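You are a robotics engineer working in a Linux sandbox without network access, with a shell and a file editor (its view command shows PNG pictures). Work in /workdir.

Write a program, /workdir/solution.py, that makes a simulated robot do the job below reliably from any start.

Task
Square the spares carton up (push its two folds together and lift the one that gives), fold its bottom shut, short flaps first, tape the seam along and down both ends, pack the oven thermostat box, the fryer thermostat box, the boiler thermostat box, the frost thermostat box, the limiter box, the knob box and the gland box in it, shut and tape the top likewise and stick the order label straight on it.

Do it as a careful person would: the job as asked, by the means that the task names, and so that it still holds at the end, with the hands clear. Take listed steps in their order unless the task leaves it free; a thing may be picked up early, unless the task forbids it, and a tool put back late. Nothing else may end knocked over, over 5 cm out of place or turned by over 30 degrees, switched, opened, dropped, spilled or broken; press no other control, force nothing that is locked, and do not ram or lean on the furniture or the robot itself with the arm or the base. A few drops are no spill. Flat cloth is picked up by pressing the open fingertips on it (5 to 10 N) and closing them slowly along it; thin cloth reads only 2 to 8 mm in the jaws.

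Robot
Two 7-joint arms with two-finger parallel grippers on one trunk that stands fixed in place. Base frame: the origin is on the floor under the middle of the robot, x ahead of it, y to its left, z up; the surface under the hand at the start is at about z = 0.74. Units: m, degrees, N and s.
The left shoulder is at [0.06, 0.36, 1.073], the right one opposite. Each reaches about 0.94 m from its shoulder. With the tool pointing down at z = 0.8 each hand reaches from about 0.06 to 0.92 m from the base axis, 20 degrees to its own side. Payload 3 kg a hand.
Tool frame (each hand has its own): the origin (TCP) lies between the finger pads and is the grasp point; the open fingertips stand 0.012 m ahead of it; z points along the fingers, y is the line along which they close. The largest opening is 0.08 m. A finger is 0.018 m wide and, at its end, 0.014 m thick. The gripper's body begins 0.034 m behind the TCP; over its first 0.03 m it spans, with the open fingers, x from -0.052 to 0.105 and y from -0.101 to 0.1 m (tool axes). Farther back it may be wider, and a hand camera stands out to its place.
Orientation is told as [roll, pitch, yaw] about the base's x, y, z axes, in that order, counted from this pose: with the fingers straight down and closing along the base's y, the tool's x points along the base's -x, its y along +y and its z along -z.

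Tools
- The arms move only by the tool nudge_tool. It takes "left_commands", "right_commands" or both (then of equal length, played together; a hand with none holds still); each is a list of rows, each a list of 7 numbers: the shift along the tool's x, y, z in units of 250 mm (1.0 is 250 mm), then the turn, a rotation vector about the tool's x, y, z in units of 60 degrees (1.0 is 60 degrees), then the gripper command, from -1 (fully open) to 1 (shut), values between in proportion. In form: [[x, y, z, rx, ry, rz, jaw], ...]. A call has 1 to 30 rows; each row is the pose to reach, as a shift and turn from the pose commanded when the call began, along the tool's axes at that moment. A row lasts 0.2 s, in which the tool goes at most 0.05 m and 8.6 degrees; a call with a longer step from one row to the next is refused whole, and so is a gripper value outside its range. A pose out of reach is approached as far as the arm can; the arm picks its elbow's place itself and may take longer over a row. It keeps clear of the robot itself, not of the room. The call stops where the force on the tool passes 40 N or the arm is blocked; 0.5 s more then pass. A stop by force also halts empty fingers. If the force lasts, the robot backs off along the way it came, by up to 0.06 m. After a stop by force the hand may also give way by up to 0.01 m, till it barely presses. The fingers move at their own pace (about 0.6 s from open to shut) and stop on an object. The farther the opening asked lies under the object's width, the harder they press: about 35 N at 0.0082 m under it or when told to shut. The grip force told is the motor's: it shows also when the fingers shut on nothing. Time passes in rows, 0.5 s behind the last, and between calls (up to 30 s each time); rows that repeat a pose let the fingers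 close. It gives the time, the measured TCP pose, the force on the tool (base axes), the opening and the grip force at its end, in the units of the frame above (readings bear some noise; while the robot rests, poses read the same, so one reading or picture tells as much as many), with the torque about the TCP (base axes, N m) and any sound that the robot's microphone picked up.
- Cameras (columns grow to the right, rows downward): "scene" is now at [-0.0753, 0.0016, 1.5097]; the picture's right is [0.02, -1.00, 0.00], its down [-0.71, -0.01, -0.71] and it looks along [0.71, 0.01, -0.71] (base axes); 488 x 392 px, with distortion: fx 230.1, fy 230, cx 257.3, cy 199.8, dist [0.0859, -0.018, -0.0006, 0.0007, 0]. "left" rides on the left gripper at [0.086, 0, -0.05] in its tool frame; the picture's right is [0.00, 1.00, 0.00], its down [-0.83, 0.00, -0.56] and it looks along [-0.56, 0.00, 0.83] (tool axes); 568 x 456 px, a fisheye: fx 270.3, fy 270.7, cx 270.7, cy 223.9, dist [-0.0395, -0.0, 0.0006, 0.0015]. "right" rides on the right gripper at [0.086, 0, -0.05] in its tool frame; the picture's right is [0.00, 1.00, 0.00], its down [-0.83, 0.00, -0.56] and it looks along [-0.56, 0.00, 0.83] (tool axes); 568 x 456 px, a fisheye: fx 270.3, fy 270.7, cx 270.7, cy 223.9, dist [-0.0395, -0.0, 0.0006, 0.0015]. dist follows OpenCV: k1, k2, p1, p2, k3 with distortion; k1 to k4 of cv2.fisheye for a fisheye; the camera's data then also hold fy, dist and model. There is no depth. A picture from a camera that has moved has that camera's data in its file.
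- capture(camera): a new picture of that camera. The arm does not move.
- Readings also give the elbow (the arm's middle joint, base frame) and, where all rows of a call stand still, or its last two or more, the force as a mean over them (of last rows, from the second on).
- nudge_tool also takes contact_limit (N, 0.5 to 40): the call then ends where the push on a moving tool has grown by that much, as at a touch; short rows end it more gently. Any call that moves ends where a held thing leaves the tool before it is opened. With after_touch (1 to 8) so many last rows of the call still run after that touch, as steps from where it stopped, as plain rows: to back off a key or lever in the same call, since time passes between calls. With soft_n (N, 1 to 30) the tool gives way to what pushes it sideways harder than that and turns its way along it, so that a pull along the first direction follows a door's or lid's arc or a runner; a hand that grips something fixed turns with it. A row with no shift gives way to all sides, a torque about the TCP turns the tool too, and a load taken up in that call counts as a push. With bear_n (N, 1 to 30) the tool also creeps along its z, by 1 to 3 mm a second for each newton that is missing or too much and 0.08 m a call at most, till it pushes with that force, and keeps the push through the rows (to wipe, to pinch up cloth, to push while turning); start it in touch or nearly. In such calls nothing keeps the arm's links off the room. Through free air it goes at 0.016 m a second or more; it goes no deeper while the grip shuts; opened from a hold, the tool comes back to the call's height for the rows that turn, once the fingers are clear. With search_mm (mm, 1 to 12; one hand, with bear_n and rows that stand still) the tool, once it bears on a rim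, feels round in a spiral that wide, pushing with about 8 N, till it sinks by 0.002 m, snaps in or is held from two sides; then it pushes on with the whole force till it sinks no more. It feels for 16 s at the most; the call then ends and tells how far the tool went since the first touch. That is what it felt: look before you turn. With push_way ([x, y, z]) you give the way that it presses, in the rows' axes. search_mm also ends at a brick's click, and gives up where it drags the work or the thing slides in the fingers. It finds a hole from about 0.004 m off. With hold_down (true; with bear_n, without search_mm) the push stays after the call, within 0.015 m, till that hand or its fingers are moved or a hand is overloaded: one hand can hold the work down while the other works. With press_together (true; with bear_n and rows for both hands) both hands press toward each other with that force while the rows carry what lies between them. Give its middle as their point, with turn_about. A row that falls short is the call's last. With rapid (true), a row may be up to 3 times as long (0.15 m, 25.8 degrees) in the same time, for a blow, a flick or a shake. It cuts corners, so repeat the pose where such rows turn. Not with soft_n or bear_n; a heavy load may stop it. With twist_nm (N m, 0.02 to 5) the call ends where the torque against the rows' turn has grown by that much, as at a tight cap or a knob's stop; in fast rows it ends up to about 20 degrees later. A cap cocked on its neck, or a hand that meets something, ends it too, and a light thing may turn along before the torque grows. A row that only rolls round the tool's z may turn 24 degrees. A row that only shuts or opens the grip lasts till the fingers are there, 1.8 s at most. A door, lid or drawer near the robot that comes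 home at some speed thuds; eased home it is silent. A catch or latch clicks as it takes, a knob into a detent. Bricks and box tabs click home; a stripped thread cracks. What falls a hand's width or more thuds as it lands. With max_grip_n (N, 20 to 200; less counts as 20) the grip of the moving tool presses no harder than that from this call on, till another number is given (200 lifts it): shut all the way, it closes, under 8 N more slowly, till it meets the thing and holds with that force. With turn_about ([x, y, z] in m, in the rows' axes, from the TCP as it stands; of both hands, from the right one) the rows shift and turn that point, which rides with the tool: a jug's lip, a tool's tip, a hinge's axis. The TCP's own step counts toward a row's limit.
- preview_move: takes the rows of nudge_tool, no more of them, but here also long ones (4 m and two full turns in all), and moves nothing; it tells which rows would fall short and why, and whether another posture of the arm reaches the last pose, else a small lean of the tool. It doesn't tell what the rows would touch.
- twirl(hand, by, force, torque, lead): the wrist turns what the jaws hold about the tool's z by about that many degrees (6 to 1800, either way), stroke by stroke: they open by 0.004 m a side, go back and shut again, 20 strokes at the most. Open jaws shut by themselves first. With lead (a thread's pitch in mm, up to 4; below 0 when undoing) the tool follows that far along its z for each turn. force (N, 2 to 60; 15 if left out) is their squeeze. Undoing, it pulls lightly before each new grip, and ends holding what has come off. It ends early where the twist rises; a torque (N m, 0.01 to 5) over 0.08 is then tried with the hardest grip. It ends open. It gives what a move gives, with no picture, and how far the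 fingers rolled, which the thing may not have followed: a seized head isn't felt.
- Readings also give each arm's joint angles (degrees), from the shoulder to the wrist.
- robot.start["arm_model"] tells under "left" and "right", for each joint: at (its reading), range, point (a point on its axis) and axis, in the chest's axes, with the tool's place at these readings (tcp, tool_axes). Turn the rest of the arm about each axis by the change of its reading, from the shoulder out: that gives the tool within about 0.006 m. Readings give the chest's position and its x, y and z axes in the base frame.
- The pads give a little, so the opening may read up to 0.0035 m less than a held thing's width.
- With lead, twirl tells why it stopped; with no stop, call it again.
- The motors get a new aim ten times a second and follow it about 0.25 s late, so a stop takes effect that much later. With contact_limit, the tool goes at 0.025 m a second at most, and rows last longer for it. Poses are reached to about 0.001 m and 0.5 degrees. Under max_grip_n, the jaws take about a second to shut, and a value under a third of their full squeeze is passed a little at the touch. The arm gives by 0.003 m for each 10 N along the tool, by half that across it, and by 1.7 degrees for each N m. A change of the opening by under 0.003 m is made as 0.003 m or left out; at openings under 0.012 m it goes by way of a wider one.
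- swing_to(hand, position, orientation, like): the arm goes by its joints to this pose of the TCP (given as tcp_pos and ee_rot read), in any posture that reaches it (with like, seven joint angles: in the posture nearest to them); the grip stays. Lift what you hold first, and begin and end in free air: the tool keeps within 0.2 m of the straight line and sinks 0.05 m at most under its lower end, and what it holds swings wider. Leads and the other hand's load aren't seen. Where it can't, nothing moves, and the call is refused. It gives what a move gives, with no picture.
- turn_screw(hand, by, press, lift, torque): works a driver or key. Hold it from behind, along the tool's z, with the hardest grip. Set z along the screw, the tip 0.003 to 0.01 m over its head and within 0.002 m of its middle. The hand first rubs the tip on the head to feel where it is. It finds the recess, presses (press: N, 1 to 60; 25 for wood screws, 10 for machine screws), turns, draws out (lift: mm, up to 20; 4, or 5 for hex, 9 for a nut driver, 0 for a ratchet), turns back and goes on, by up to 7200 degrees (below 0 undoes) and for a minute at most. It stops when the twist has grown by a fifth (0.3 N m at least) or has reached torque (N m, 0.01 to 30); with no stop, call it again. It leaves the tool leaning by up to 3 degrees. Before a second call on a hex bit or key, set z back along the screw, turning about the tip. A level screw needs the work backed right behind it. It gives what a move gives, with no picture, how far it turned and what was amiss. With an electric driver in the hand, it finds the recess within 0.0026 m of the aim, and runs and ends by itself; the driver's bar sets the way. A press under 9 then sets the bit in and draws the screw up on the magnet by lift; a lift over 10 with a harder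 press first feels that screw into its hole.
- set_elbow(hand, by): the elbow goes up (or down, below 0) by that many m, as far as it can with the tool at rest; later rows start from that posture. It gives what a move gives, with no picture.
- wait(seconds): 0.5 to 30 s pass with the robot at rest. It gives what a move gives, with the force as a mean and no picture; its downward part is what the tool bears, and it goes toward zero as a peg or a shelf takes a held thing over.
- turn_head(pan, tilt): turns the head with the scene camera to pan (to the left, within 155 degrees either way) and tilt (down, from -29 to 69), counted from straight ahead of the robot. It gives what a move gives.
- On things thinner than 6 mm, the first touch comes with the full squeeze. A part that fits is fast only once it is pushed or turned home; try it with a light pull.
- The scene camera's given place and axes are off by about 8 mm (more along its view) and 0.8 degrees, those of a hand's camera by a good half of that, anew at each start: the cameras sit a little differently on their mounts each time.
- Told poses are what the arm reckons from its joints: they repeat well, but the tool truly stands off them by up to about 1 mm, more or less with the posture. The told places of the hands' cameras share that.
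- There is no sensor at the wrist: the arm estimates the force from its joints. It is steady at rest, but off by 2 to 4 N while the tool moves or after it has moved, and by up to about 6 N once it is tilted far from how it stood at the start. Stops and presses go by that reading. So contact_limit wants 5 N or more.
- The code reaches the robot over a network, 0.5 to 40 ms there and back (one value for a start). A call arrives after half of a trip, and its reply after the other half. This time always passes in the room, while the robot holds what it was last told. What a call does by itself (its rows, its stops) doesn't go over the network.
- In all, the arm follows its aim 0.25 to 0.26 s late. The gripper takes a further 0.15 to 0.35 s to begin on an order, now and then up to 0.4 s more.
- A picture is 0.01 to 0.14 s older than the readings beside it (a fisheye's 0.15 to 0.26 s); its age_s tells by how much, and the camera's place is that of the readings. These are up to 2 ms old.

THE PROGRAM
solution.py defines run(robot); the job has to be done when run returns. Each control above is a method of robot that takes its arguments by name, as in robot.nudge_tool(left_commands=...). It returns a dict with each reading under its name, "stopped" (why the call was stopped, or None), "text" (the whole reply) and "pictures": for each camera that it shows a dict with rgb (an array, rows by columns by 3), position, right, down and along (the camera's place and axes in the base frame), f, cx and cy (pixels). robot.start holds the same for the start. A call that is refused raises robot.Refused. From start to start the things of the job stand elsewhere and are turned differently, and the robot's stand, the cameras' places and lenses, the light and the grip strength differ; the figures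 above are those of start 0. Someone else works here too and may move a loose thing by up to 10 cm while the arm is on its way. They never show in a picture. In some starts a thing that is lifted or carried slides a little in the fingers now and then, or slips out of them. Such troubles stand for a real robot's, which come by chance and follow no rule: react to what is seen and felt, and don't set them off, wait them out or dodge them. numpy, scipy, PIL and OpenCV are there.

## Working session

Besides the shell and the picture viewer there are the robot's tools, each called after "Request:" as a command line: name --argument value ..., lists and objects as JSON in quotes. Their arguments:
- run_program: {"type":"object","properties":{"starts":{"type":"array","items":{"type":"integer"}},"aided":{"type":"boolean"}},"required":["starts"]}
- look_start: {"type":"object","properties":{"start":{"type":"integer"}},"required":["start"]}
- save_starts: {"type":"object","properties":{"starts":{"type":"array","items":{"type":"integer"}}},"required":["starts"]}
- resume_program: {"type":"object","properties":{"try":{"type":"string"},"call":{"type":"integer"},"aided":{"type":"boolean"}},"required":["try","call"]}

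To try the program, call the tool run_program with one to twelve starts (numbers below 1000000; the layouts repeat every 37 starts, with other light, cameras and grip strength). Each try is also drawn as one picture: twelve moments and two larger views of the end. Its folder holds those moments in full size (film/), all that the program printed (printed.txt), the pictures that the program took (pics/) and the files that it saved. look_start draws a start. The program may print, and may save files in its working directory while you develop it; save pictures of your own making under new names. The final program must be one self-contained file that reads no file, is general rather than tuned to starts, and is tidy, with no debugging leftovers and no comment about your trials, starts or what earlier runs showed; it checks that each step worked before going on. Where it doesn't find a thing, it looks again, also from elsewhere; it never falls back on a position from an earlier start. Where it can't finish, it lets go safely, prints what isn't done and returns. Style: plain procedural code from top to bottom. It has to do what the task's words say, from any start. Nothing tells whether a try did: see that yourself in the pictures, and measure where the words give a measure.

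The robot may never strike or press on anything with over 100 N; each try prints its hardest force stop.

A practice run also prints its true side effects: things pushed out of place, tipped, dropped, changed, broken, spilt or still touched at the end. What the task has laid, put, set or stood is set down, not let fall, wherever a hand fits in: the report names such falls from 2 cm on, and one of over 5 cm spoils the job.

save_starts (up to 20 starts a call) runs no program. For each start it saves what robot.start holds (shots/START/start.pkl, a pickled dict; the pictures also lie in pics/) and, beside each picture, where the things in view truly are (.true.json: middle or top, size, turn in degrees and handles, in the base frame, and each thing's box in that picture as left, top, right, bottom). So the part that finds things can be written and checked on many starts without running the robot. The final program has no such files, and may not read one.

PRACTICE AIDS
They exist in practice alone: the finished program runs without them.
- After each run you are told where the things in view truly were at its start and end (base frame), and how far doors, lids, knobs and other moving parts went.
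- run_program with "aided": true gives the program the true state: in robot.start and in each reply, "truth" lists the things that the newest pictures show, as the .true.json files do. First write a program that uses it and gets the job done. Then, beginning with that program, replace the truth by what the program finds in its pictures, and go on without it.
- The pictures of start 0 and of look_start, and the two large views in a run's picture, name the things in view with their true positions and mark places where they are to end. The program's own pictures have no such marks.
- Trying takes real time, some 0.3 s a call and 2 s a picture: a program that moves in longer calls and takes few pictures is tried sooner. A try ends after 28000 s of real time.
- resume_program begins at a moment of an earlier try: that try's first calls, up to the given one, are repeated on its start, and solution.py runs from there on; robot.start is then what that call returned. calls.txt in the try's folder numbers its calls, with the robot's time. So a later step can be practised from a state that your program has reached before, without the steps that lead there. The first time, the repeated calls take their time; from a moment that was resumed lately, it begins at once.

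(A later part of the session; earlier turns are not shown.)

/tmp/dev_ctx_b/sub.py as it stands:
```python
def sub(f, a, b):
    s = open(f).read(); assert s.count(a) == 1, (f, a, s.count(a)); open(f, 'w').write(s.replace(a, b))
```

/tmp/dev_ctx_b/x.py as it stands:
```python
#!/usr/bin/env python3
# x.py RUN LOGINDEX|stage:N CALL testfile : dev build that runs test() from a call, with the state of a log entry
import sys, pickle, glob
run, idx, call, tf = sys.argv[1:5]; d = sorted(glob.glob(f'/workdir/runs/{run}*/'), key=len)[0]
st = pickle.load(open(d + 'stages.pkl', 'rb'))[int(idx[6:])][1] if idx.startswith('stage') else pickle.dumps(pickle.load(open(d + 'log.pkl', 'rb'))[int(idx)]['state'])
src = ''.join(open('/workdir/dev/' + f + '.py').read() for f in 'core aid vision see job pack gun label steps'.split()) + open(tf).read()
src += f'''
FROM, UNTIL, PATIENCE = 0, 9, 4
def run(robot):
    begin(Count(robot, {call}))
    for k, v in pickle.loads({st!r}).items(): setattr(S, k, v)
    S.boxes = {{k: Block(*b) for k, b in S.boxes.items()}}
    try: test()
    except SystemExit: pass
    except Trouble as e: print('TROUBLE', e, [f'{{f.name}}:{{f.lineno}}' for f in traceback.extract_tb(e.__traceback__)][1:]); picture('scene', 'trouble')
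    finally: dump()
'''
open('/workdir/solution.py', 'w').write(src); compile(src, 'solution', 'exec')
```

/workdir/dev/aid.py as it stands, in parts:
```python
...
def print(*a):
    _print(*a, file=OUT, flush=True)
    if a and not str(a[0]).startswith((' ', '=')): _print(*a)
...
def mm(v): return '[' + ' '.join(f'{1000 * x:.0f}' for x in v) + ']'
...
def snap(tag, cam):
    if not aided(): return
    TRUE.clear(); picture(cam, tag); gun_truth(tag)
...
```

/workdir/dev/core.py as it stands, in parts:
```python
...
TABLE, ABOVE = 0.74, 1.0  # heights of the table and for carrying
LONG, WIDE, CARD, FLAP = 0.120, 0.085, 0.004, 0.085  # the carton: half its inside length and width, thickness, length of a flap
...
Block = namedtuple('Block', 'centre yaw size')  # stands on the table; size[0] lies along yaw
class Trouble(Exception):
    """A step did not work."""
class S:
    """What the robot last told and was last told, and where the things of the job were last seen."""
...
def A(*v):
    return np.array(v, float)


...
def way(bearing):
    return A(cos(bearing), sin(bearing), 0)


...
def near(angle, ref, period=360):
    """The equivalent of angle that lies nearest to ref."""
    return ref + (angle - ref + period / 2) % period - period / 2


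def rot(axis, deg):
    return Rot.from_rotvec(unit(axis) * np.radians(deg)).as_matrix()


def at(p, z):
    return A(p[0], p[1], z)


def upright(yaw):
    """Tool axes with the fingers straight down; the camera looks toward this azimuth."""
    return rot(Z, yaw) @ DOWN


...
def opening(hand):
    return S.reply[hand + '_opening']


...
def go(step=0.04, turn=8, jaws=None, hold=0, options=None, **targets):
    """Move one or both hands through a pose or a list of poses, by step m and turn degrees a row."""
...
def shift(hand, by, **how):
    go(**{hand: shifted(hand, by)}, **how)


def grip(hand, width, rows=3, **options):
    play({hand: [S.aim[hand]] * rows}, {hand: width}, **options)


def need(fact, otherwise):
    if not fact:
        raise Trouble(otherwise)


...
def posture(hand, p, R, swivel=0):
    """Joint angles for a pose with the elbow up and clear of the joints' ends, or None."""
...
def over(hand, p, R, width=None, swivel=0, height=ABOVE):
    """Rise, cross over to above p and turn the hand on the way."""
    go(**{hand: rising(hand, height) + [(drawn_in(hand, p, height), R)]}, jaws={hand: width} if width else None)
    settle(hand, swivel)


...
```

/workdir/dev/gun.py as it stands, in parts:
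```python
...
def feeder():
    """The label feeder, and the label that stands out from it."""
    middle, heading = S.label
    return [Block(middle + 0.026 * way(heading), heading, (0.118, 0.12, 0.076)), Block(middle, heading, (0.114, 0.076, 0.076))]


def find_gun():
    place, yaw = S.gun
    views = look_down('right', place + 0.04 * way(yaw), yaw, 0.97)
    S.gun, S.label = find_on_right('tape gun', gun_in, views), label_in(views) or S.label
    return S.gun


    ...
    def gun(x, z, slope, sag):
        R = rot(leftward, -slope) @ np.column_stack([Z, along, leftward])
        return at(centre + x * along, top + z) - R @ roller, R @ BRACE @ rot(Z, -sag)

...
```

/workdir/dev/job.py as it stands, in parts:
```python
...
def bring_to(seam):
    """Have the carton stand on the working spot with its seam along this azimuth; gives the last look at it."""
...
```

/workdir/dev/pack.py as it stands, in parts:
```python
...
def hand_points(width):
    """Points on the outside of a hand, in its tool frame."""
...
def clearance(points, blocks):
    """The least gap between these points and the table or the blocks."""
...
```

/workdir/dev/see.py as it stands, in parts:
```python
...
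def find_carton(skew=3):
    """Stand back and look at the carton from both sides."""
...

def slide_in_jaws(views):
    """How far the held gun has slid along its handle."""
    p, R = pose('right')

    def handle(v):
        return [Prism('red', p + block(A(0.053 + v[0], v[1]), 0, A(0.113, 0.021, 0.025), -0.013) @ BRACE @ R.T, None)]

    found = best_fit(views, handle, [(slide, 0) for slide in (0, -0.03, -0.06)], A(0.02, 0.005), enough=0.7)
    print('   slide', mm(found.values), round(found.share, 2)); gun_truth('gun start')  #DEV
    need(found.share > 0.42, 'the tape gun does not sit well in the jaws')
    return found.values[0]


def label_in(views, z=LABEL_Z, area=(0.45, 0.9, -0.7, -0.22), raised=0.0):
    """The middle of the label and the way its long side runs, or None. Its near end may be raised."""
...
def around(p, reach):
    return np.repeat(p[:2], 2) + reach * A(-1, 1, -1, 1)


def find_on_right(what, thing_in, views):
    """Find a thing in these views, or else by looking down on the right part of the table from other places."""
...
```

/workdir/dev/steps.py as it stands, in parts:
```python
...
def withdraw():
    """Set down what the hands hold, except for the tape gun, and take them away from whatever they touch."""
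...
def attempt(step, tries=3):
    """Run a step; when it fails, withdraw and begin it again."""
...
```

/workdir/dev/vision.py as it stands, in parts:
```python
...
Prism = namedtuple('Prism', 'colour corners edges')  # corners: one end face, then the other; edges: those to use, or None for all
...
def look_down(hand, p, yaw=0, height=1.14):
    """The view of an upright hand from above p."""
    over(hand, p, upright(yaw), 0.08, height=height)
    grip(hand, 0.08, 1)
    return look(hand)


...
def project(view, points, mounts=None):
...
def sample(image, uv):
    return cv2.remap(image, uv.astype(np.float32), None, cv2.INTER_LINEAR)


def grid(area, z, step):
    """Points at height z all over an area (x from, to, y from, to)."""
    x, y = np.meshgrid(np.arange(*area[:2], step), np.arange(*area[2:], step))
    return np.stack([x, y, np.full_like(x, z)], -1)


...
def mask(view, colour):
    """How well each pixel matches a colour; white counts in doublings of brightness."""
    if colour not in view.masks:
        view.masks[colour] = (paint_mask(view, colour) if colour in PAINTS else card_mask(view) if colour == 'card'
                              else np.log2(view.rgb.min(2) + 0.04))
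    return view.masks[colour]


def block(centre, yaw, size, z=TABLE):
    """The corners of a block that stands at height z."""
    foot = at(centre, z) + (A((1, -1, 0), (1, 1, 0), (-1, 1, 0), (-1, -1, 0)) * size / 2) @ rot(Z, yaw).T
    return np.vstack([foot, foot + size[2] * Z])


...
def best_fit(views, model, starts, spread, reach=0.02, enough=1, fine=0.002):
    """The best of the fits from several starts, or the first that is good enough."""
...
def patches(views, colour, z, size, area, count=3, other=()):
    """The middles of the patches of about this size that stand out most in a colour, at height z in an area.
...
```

View /workdir/view/a.png

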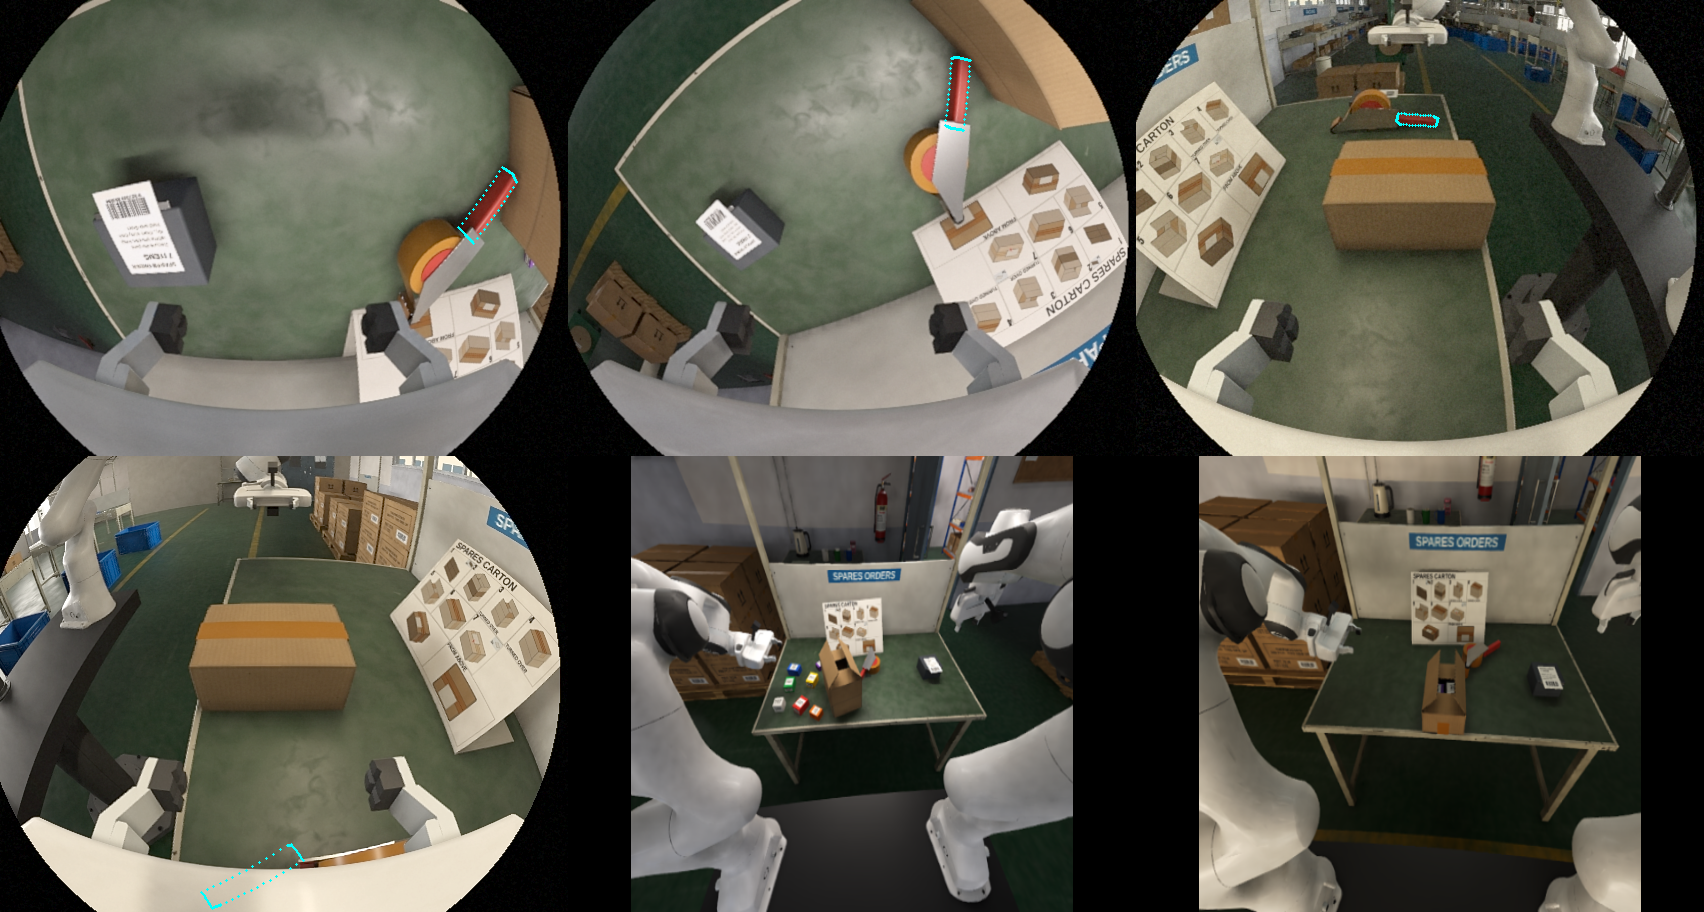

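```bash
cd /workdir/dev; cp gun.py old/gun_115.py; cp see.py old/see_115.py; PYTHONPATH=. python3 - <<'E'
from sub import sub
sub('see.py','''def slide_in_jaws(views):''','''def handle_in(views):
    """The middle of the gun's handle and the way from there to its roll, whichever side it lies on, or None."""
    def handle(v):
        return [Prism('red', block(v, v[2], A(0.124, 0.026, 0.024), 0.76), None)]

    def roll_seen(yaw):
        points = grid(around(at(found.values, 0) + 0.12 * way(yaw), 0.06), 0.78, 0.005)
        shown = sample(np.maximum(mask(views[0], 'red'), mask(views[0], 'orange')), project(views[0], points))
        return shown.mean() * (clearance(points.mean((0, 1))[None], [shut_carton()]) > 0)

    starts = [(*p[:2], yaw) for p in patches(views, 'red', 0.772, 0.05, (0.44, 1.0, -0.65, 0.15), 4) for yaw in range(0, 180, 20)]
    found = best_fit(views, handle, starts, A(0.03, 0.03, 30), 0.02, 0.9, 0.008)
    print('   handle', mm(found.values[:2]) if starts else None, starts and round(found.values[2]), round(found.share, 2), starts and [round(roll_seen(y), 2) for y in found.values[2] + A(0, 180)])  #DEV
    if found.share > 0.65:
        return at(found.values, 0), near(max(found.values[2] + A(0, 180), key=roll_seen), 0)


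def slide_in_jaws(views):''')
sub('gun.py','''def find_gun():
    place, yaw = S.gun
    views = look_down('right', place + 0.04 * way(yaw), yaw, 0.97)
    S.gun, S.label = find_on_right('tape gun', gun_in, views), label_in(views) or S.label
    return S.gun
''','''def shut_carton():
    return Block(S.centre, S.yaw, (2 * (LONG + CARD), 2 * (WIDE + CARD), S.top + 0.06 - TABLE))


def handle_grasp(middle, yaw):
    """A pose in which the right hand gets at the handle of the fallen gun."""
    blocks = feeder() + [shut_carton(), Block(middle + 0.15 * way(yaw), yaw, (0.15, 0.1, 0.11))]
    for roll, along, (twist, lean) in product((0, 20, -20, 35, -35), (0.03, 0, -0.03), ((0, -19), (180, 25), (180, 45), (0, 10), (0, 35))):
        p, R = at(middle + along * way(yaw), 0.774), rot(way(yaw), roll) @ upright(yaw + twist) @ rot(Y, lean)
        points = np.vstack([hand_points(0.06) - back * Z for back in (0, 0.04, 0.08)]) @ R.T + p
        if clearance(points, blocks) > 0.002 and all(posture('right', p + up * Z, R) is not None for up in (0, 0.12)):
            print('   grasp', roll, along, twist, lean)  #DEV
            return p, R
    raise Trouble('the tape gun has fallen where the hand cannot get at it')


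def fetch_gun():
    """Carry the fallen gun to the free place beside the carton; if it lies there already, tip it onto its next side."""
    find_carton()
    free = A(0.56, S.centre[1] - 0.22, 0)
    middle, yaw = find_on_right('tape gun', handle_in, look_down('right', free + 0.15 * X))
    middle, yaw = find_on_right('tape gun', handle_in, look_down('right', middle, 0, 1.05))
    p, R = handle_grasp(middle, yaw)
    over('right', p - 0.08 * R[:, 2], R, 0.06, height=1.05)
    go(right=(p - 0.08 * R[:, 2], R))
    go(right=(p, R), step=0.008, hold=1, options={'contact_limit': 12})
    grip('right', 0, 4, max_grip_n=200)
    print('   pinched', opening('right')); snap('gun pinched', 'scene')  #DEV
    need(0.017 < opening('right') < 0.042, 'the tape gun was not in the jaws')
    to, turned = free + rot(Z, -yaw) @ (p - middle), rot(Z, -yaw) @ R
    if np.linalg.norm(middle - free) < 0.1 and abs(yaw) < 30:
        tip, height = (78, 0.832) if opening('right') < 0.027 else (50, 0.812)
        go(right=[(at(to, 0.8), turned), (at(to, height), rot(X, tip) @ turned)], step=0.01, turn=5, hold=1)
    else:
        go(right=[(p + 0.12 * Z, R), (A(p[0], to[1], p[2] + 0.12), R), (to + 0.12 * Z, turned)], step=0.02)
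        go(right=(to + 0.004 * Z, turned), step=0.008, hold=1)
    snap('gun down', 'scene')  #DEV
    grip('right', 0.07)
    shift('right', -0.08 * S.aim['right'][1][:, 2], step=0.02)
    snap('gun left', 'scene')  #DEV
    S.gun = free + 0.045 * X, 0


def find_gun():
    """Where the gun lies; one that has fallen far off or on a wrong side is set right first."""
    for _ in range(6):
        place, yaw = S.gun
        views = look_down('right', place + 0.04 * way(yaw), yaw, 0.97)
        with suppress(Trouble):
            S.gun, S.label = find_on_right('tape gun', gun_in, views), label_in(views) or S.label
            if np.linalg.norm(S.gun[0] - place) < 0.12:
                return S.gun
        need(S.home and S.top, 'the tape gun is not to be seen')
        fetch_gun()
    raise Trouble('the tape gun does not lie hub up')
''')
E
cat > t2.py <<'E'
def test():
    withdraw()
    attempt(put_gun_back)
    snap('gun end','scene')
    bring_to(0)
    st('end','b')
E
./x.py 115_start303 34 147 t2.py
```

```text
(no output)
```

Request:
resume_program --try "115_start303" --call 147 --aided true

```text
start 303: the program ran to its end; ended at 403 s after 84 calls; force stops 0; side effects: none; picture: runs/116_start303/film.png
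truly, at the start (base frame, m): oven thermostat box middle [0.563, 0.313, 0.76], turned -123.0 degrees; spares carton inside top [0.603, 0.015, 0.828], turned -90.0 degrees; fryer thermostat box middle [0.726, 0.273, 0.76], turned -109.0 degrees; boiler thermostat box middle [0.815, 0.405, 0.76], turned 167.0 degrees; frost thermostat box middle [0.703, 0.408, 0.76], turned -89.0 degrees; limiter box middle [0.868, 0.119, 0.758], turned 18.0 degrees; knob box middle [0.854, 0.034, 0.761], turned -57.0 degrees; gland box middle [0.849, 0.233, 0.755], turned 37.0 degrees; order label middle [0.732, -0.523, 0.815], turned -83.0 degrees; spares carton back wall middle [0.647, -0.155, 0.752], turned to 178.0 degrees (shut 90.0, open 0.0); spares carton back bottom flap middle [0.554, -0.155, 0.752], turned to 0.0 degrees (shut 90.0, open 0.0); spares carton back top flap middle [0.741, -0.155, 0.752], turned to 0.0 degrees (shut 90.0, open 0.0); red tape gun middle [0.669, -0.361, 0.769], turned 0.0 degrees; spares carton front bottom flap middle [0.554, 0.015, 0.742], turned to 0.0 degrees (shut 90.0, open 0.0); spares carton front top flap middle [0.742, 0.014, 0.742], turned to 0.0 degrees (shut 90.0, open 0.0); spares carton left wall middle [0.648, 0.05, 0.749], turned to 2.0 degrees (shut 90.0, open 0.0)
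truly, at the end (base frame, m): spares carton middle [0.66, -0.005, 0.876], turned 19.0 degrees; oven thermostat box middle [0.563, 0.313, 0.76], turned -123.0 degrees; spares carton inside top [0.632, 0.077, 0.921], turned 19.0 degrees; fryer thermostat box middle [0.726, 0.273, 0.76], turned -109.0 degrees; boiler thermostat box middle [0.815, 0.405, 0.76], turned 167.0 degrees; frost thermostat box middle [0.703, 0.408, 0.76], turned -89.0 degrees; limiter box middle [0.514, 0.22, 0.758], turned 150.0 degrees; knob box middle [0.575, 0.437, 0.761], turned -90.0 degrees; gland box middle [0.849, 0.233, 0.755], turned 37.0 degrees; order label middle [0.732, -0.523, 0.815], turned -83.0 degrees; spares carton front bottom flap middle [0.651, 0.022, 0.96], turned to 41.1 degrees (shut 90.0, open 0.0); spares carton right bottom flap middle [0.707, 0.102, 0.926], turned to 86.6 degrees (shut 90.0, open 0.0); spares carton back bottom flap middle [0.614, 0.133, 0.959], turned to 41.5 degrees (shut 90.0, open 0.0); spares carton back wall middle [0.605, 0.16, 0.876], turned to 90.1 degrees (shut 90.0, open 0.0); spares carton left bottom flap middle [0.558, 0.052, 0.926], turned to 86.5 degrees (shut 90.0, open 0.0); spares carton right wall middle [0.748, 0.116, 0.876], turned to 89.9 degrees (shut 90.0, open 0.0)
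truly, parts that move: spares carton back wall turns from 90 (shut) to 0 (open) degrees: 178 at the start, 45 to 178 on the way, 90.1 at the end; spares carton back bottom flap turns from 90 (shut) to 0 (open) degrees: 0 at the start, 0 to 90.3 on the way, 41.5 at the end; spares carton back top flap turns from 90 (shut) to 0 (open) degrees: 0 at the start, -0.4 to 2 on the way, 0.5 at the end; spares carton front bottom flap turns from 90 (shut) to 0 (open) degrees: 0 at the start, 0 to 90.3 on the way, 41.1 at the end; spares carton front top flap turns from 90 (shut) to 0 (open) degrees: 0 at the start, -8.5 to 3.5 on the way, 1 at the end; spares carton left wall turns from 90 (shut) to 0 (open) degrees: 2 at the start, 2 to 135 on the way, 89.9 at the end; spares carton left bottom flap turns from 90 (shut) to 0 (open) degrees: 0 at the start, 0 to 99.3 on the way, 86.5 at the end; spares carton left top flap turns from 90 (shut) to 0 (open) degrees: 0 at the start, 0 to 0 on the way, 0 at the end
put_gun_back: the tape gun has fallen where the hand cannot get at it
put_gun_back: the tape gun has fallen where the hand cannot get at it
put_gun_back: the tape gun has fallen where the hand cannot get at it
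TROUBLE the tape gun has fallen where the hand cannot get at it ['test:1838', 'attempt:1814', 'need:187']
```

```bash
cd /workdir/dev; ls; cat gun.py; cat /workdir/runs/116_start303/log.txt | tail -40; cat t2.py
```

```text
aid.py
b.py
c1.py
cam.py
core.py
corners.pkl
cs.py
cs2.py
cs3.py
data.py
e1.py
gl.py
gun.py
head.py
job.py
label.py
lay.pkl
lg.sh
lv.py
m.py
main.py
mk.sh
mont.py
o1
o2
offl.py
old
p2.py
p3.py
pack.py
pr.sh
see.py
sm.sh
sol_114.py
steps.py
sub.py
t1.py
t2.py
t_b2.py
t_b3.py
t_box.py
t_c2.py
t_c3.py
t_c4.py
t_card.py
t_col.py
t_far.py
t_fl.py
t_fl2.py
t_flat.py
t_g3.py
t_gun.py
t_hue.py
t_j.py
t_k.py
t_lab.py
t_lay.py
t_lg.py
t_pass.py
t_r.py
t_rg.py
t_st.py
t_stress.py
t_t.py
t_tail.py
t_wall.py
t_wb.py
t_z.py
tf.py
tp.py
tq.py
vision.py
vt.py
wb.pkl
x.py


# ---------------------------------------------------------------- the tape gun

ROLLER, ROLLER_R = A(-0.182, -0.035, 0), 0.0125  # the roller's middle, from the grip, and its radius
BRACE = rot(Y, -19)  # with the hand tilted so, the handle's tail rests under the wrist and the gun cannot tip
TAIL = 0.052  # how far the roller goes down each end of the carton


def pried():
    """By how many degrees the gun's handle has levered the jaws apart."""
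    return max(0, (opening('right') - 0.022) / 0.00033)


def holds_gun():
    return S.armed and 0.017 < opening('right') < 0.034


def gun_grip(z):
    return at(S.gun[0], z), upright(S.gun[1]) @ BRACE


def feeder():
    """The label feeder, and the label that stands out from it."""
    middle, heading = S.label
    return [Block(middle + 0.026 * way(heading), heading, (0.118, 0.12, 0.076)), Block(middle, heading, (0.114, 0.076, 0.076))]


def shut_carton():
    return Block(S.centre, S.yaw, (2 * (LONG + CARD), 2 * (WIDE + CARD), S.top + 0.06 - TABLE))


def handle_grasp(middle, yaw):
    """A pose in which the right hand gets at the handle of the fallen gun."""
    blocks = feeder() + [shut_carton(), Block(middle + 0.15 * way(yaw), yaw, (0.15, 0.1, 0.11))]
    for roll, along, (twist, lean) in product((0, 20, -20, 35, -35), (0.03, 0, -0.03), ((0, -19), (180, 25), (180, 45), (0, 10), (0, 35))):
        p, R = at(middle + along * way(yaw), 0.774), rot(way(yaw), roll) @ upright(yaw + twist) @ rot(Y, lean)
        points = np.vstack([hand_points(0.06) - back * Z for back in (0, 0.04, 0.08)]) @ R.T + p
        if clearance(points, blocks) > 0.002 and all(posture('right', p + up * Z, R) is not None for up in (0, 0.12)):
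            print('   grasp', roll, along, twist, lean)  #DEV
            return p, R
    raise Trouble('the tape gun has fallen where the hand cannot get at it')


def fetch_gun():
    """Carry the fallen gun to the free place beside the carton; if it lies there already, tip it onto its next side."""
    find_carton()
    free = A(0.56, S.centre[1] - 0.22, 0)
    middle, yaw = find_on_right('tape gun', handle_in, look_down('right', free + 0.15 * X))
    middle, yaw = find_on_right('tape gun', handle_in, look_down('right', middle, 0, 1.05))
    p, R = handle_grasp(middle, yaw)
    over('right', p - 0.08 * R[:, 2], R, 0.06, height=1.05)
    go(right=(p - 0.08 * R[:, 2], R))
    go(right=(p, R), step=0.008, hold=1, options={'contact_limit': 12})
    grip('right', 0, 4, max_grip_n=200)
    print('   pinched', opening('right')); snap('gun pinched', 'scene')  #DEV
    need(0.017 < opening('right') < 0.042, 'the tape gun was not in the jaws')
    to, turned = free + rot(Z, -yaw) @ (p - middle), rot(Z, -yaw) @ R
    if np.linalg.norm(middle - free) < 0.1 and abs(yaw) < 30:
        tip, height = (78, 0.832) if opening('right') < 0.027 else (50, 0.812)
        go(right=[(at(to, 0.8), turned), (at(to, height), rot(X, tip) @ turned)], step=0.01, turn=5, hold=1)
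    else:
        go(right=[(p + 0.12 * Z, R), (A(p[0], to[1], p[2] + 0.12), R), (to + 0.12 * Z, turned)], step=0.02)
        go(right=(to + 0.004 * Z, turned), step=0.008, hold=1)
    snap('gun down', 'scene')  #DEV
    grip('right', 0.07)
    shift('right', -0.08 * S.aim['right'][1][:, 2], step=0.02)
    snap('gun left', 'scene')  #DEV
    S.gun = free + 0.045 * X, 0


def find_gun():
    """Where the gun lies; one that has fallen far off or on a wrong side is set right first."""
    for _ in range(6):
        place, yaw = S.gun
        views = look_down('right', place + 0.04 * way(yaw), yaw, 0.97)
        with suppress(Trouble):
            S.gun, S.label = find_on_right('tape gun', gun_in, views), label_in(views) or S.label
            if np.linalg.norm(S.gun[0] - place) < 0.12:
                return S.gun
        need(S.home and S.top, 'the tape gun is not to be seen')
        fetch_gun()
    raise Trouble('the tape gun does not lie hub up')


def slide_gun(to, heading):
    """Shift the gun along the table by the top of its handle."""
    place, yaw = S.gun
    over('right', place, upright(yaw), 0.042, height=0.95)
    go(right=(at(place, 0.82), upright(yaw)), step=0.03)
    go(right=(at(place, 0.787), upright(yaw)), step=0.01, hold=1, options={'contact_limit': 12})
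    grip('right', 0, max_grip_n=200)
    need(0.015 < opening('right') < 0.026, 'the tape gun was not in the jaws')
    go(right=(at(to, 0.787), upright(heading)), step=0.006, turn=3, hold=1)
    grip('right', 0.042)
    shift('right', 0.04 * Z)
    S.gun = to, heading


def clear_the_fold():
    """Slide the gun off if its roll lies where the right hand comes down on the flat carton's fold."""
    def room(place, yaw):
        gap, aside, _ = (place + rot(Z, yaw) @ HUB - at(S.flat, 0)) @ rot(Z, S.flat[2]) - A(LONG + WIDE, -0.018, 0)
        return np.hypot(max(gap - 0.038, 0), max(abs(aside) - 0.036, 0)) - 0.053

    def free(place, yaw):
        rim = [HUB + 0.053 * way(angle) for angle in range(0, 360, 30)]
        rest = A((-0.11, 0.011, 0), (-0.11, -0.011, 0), (0, -0.044, 0), (0.1, -0.042, 0), (0.19, -0.046, 0))
        return clearance(at(place, 0.76) + np.vstack([rim, rest]) @ rot(Z, yaw).T, feeder() + [flat_block()]) > 0.004

    place, yaw = find_gun()
    if room(place, yaw) < 0.003:
        moves = sorted(product(np.arange(-0.1, 0.11, 0.02), np.arange(-0.06, 0.005, 0.01), (0, -10, -20, -30)),
                       key=lambda move: np.hypot(*move[:2]) - 0.001 * move[2])
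        places = ((place + A(x, y, 0), yaw + turn) for x, y, turn in moves)
        to = next((to for to in places if room(*to) > 0.012 and free(*to)), None)
        print('   gun off', to and (mm(to[0] - place), to[1] - yaw))  #DEV
        need(to, 'the tape gun is in the way')
        S.home = S.home or S.gun
        slide_gun(*to)


def take_gun():
    """Pick the gun up, after sliding it aside if the palm would meet the label feeder."""
    place, yaw = find_gun()
    S.home = S.home or S.gun
    (p, R), leftward = gun_grip(0.769), way(yaw + 90)
    aside = next((d for d in np.arange(0, 0.06, 0.01) if clearance(hand_points(0.06) @ R.T + p + d * leftward, feeder()) > 0.006), 0.06)
    print('   aside', aside)  #DEV
    if aside:
        slide_gun(place + aside * leftward, yaw)
    else:
        over('right', place, upright(yaw), 0.06, height=0.95)
    go(right=gun_grip(0.815), jaws={'right': 0.06})
    go(right=gun_grip(0.769), step=0.012, hold=1, options={'contact_limit': 12})
    grip('right', 0, 4, max_grip_n=200)
    S.armed = 0.017 < opening('right') < 0.026
    need(S.armed, 'the tape gun was not in the jaws')
    snap('gun gripped', 'scene'); print('   force', S.reply['right_finger_force'])  #DEV
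    go(right=gun_grip(0.95), step=0.02)
    need(holds_gun(), 'the tape gun slipped out')


def lay_gun_down():
    p, R = S.aim['right']
    high = max(p[2], S.top + 0.25)
    go(right=[(at(p, high), R), (A(np.clip(p[0], 0.52, 0.7), min(p[1], S.centre[1] - 0.2), high), R)])
    settle('right')
    go(right=[gun_grip(1.02), gun_grip(0.85)])
    go(right=gun_grip(0.79), step=0.012)
    snap('gun back', 'scene')  #DEV
    p, R = gun_grip(0.7695)
    with suppress(Trouble):
        go(right=(p - 0.002 * way(S.gun[1]), R), step=0.005, hold=1)
    grip('right', 0.06)
    S.armed = False
    shift('right', 0.06 * Z)


def put_gun_back():
    """Lay the gun down where it was picked up, and slide it to where it belongs."""
    if holds_gun():
        lay_gun_down()
    place, yaw = find_gun()
    if np.linalg.norm(place - S.home[0]) > 0.015 or abs(yaw - S.home[1]) > 10:
        slide_gun(*S.home)
    S.home = None


def tape():
    """Run the gun up the far end, along the seam and down the near end, and cut the tape there. Tells if the strip stayed whole."""
    centre, top, along = S.centre, S.top, way(near(S.yaw, 0, 180))
    end, leftward, roller = LONG + CARD, np.cross(Z, along), ROLLER.copy()
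    wall, now = end + ROLLER_R, A(end + 0.03, 0.03, 3, 0)

    def gun(x, z, slope, sag):
        R = rot(leftward, -slope) @ np.column_stack([Z, along, leftward])
        return at(centre + x * along, top + z) - R @ roller, R @ BRACE @ rot(Z, -sag)

    def roll(*keys, step=0.005, sag=0.0):
        rows, S.heard = [], ''
        for key in np.column_stack([keys, np.full(len(keys), sag)]):
            count = max(np.linalg.norm(key[:2] - now[:2]) / step, abs(key[2:] - now[2:]).sum() / 5, 1)
            rows.extend(np.linspace(now, key, int(np.ceil(count)) + 1)[1:])
            now[:] = key
        play({'right': [gun(*row) for row in rows + rows[-1:]]})
        print('  ', np.round(now[:2] * 1000), np.round(now[2:]), opening('right'), np.round(1000 * lag('right'), 1), S.heard[7:], '|', *np.round(S.reply['right_joint angles']).astype(int))  #DEV
        return S.heard

    p, R = gun(*now)
    go(right=[(at(S.aim['right'][0], 1.12), S.aim['right'][1]), (p - 0.16 * leftward + 0.03 * Z, R), (p, R)])
    settle('right', -4)
    roll((end + 0.03, -TAIL, 3), step=0.02)
    go(left=(at(centre + 0.08 * along + 0.3 * leftward, top + 0.13), leaning(-leftward, 88)), hold=1)
    slide = slide_in_jaws(look('left'))
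    need(abs(slide) < 0.012, 'the tape gun has slid in the jaws')
    roller[0] += slide * (abs(slide) > 0.003)
    hold_shut()
    creep = np.interp(S.reply['right_finger_force'], (20, 38), (0.012, 0.002))  # a weak grip yields and has to be followed up
    for press in (0.018, 0.024, 0.03):
        roll((end + 0.03, now[1], 3), (end + 0.03, -TAIL, 3), step=0.02)
        roll((wall - press, -TAIL, 3), step=0.003)
        if 'rip' in roll((wall - press - creep, -0.008, 3)):
            break
    else:
        raise Trouble('the tape did not stick')
    sounds = roll((wall - 0.02, 0.0145, 3), (end - 0.012, 0.007, 10))
    for _ in range(3):
        slack = 0.005 + lag('right')[2]
        if abs(slack) > 0.0015:
            roller[0] += slack
            sounds += roll((now[0] - 0.002, 0.007, 10))
    sounds += roll((end - 0.07, 0.007, 10))

    R = leaning(-leftward, 58)
    stand = touching(at(centre - 0.035 * along + 0.056 * leftward, top), R, -0.009)[0]
    shift('left', 0.04 * Z, step=0.01)
    go(left=[(at(centre - 0.115 * along + 0.17 * leftward, top + 0.1), S.aim['left'][1]), (stand + 0.05 * Z, R)], jaws={'left': 0.08})
    go(left=(stand - 0.013 * Z, R), step=0.008, hold=1)
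    sounds += roll((0.008 - end, 0.007, 10), step=0.012)
    whole = 'rip' in S.heard

    clear = -wall - 0.013  # round the edge, on which the roller would catch
    sounds += roll((-end - 0.005, 0.0155, 10), (clear, 0.0135, 10), (clear, 0.0095, 50), (clear, 0.001, 96), step=0.01)
    sag = pried()
    roll((clear, -0.0065, 96), step=0.004, sag=sag)
    free, down = lag('right'), ''
    for touch in np.arange(-0.0085, 0.02, 0.0015) - wall:
        stuck = 'rip' in down
        down += roll((touch, -0.0065, 96), step=0.004, sag=sag)
        if stuck or (lag('right') - free) @ along > (0.001 if 'rip' in down else 0.002):
            break
    down += roll((touch, -0.035, 96), sag=sag)
    whole &= 'rip' in down and 'snap' not in sounds + down
    sounds = roll((touch, 0.003 - TAIL, 96), sag=sag)
    sag = pried()
    sounds += roll((touch - 0.001, 0.001 - TAIL, 62), sag=sag)
    for slope, deeper in ((48, 0), (44, 0), (40, 0), (37, 0), (35, 0.002), (33, 0.005), (33, 0.009)):
        sounds += roll((touch - 0.001 + deeper, now[1] - 0.0006, slope), sag=sag)
        if slope <= 40 and sounds.rfind('snap') > sounds.rfind('rip'):
            break
    need('snap' in sounds or not whole, 'the tape was not cut')
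    roll((-end - 0.06, now[1], slope), step=0.008, sag=sag)
    roll((-end - 0.045, 0.03, 8), step=0.02)
    shift('left', 0.05 * Z, step=0.01)
    st('taped', 'bt'[S.top < 0.9]); print('   whole', whole)  #DEV
    return whole
   settle right False [0 2 -1]
   carton [-3 88] 19.0 sk1 0.93 err [-0 1] -0.0
   handle [725 -48] 150 0.88 [np.float32(0.0), np.float32(0.27)]
   handle [718 -42] 149 0.89 [np.float32(0.0), np.float32(0.26)]
put_gun_back: the tape gun has fallen where the hand cannot get at it
   TROUBLE call 173 t 327 ['put_gun_back:1492', 'find_gun:1410'] qL[-11 25 -6 110 72 94 42] qR[22 36 4 69 -2 75 26]
   carton [-3 88] 19.1 sk0 0.91 err [-0 1] 0.1
   handle [724 -48] 150 0.88 [np.float32(0.0), np.float32(0.26)]
   handle [719 -42] 150 0.89 [np.float32(0.0), np.float32(0.24)]
put_gun_back: the tape gun has fallen where the hand cannot get at it
   TROUBLE call 199 t 362 ['put_gun_back:1492', 'find_gun:1410'] qL[-11 25 -6 110 72 94 42] qR[25 36 0 69 0 75 25]
   carton [-3 88] 19.0 sk1 0.90 err [-0 1] -0.0
   handle [725 -48] 150 0.88 [np.float32(0.0), np.float32(0.27)]
   handle [719 -43] 149 0.89 [np.float32(0.0), np.float32(0.25)]
put_gun_back: the tape gun has fallen where the hand cannot get at it
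   TROUBLE call 225 t 398 ['put_gun_back:1492', 'find_gun:1410'] qL[-12 25 -5 110 71 94 42] qR[30 37 -6 68 4 75 23]
TROUBLE the tape gun has fallen where the hand cannot get at it ['test:1838', 'attempt:1814', 'need:187']
def test():
    withdraw()
    attempt(put_gun_back)
    snap('gun end','scene')
    bring_to(0)
    st('end','b')
```

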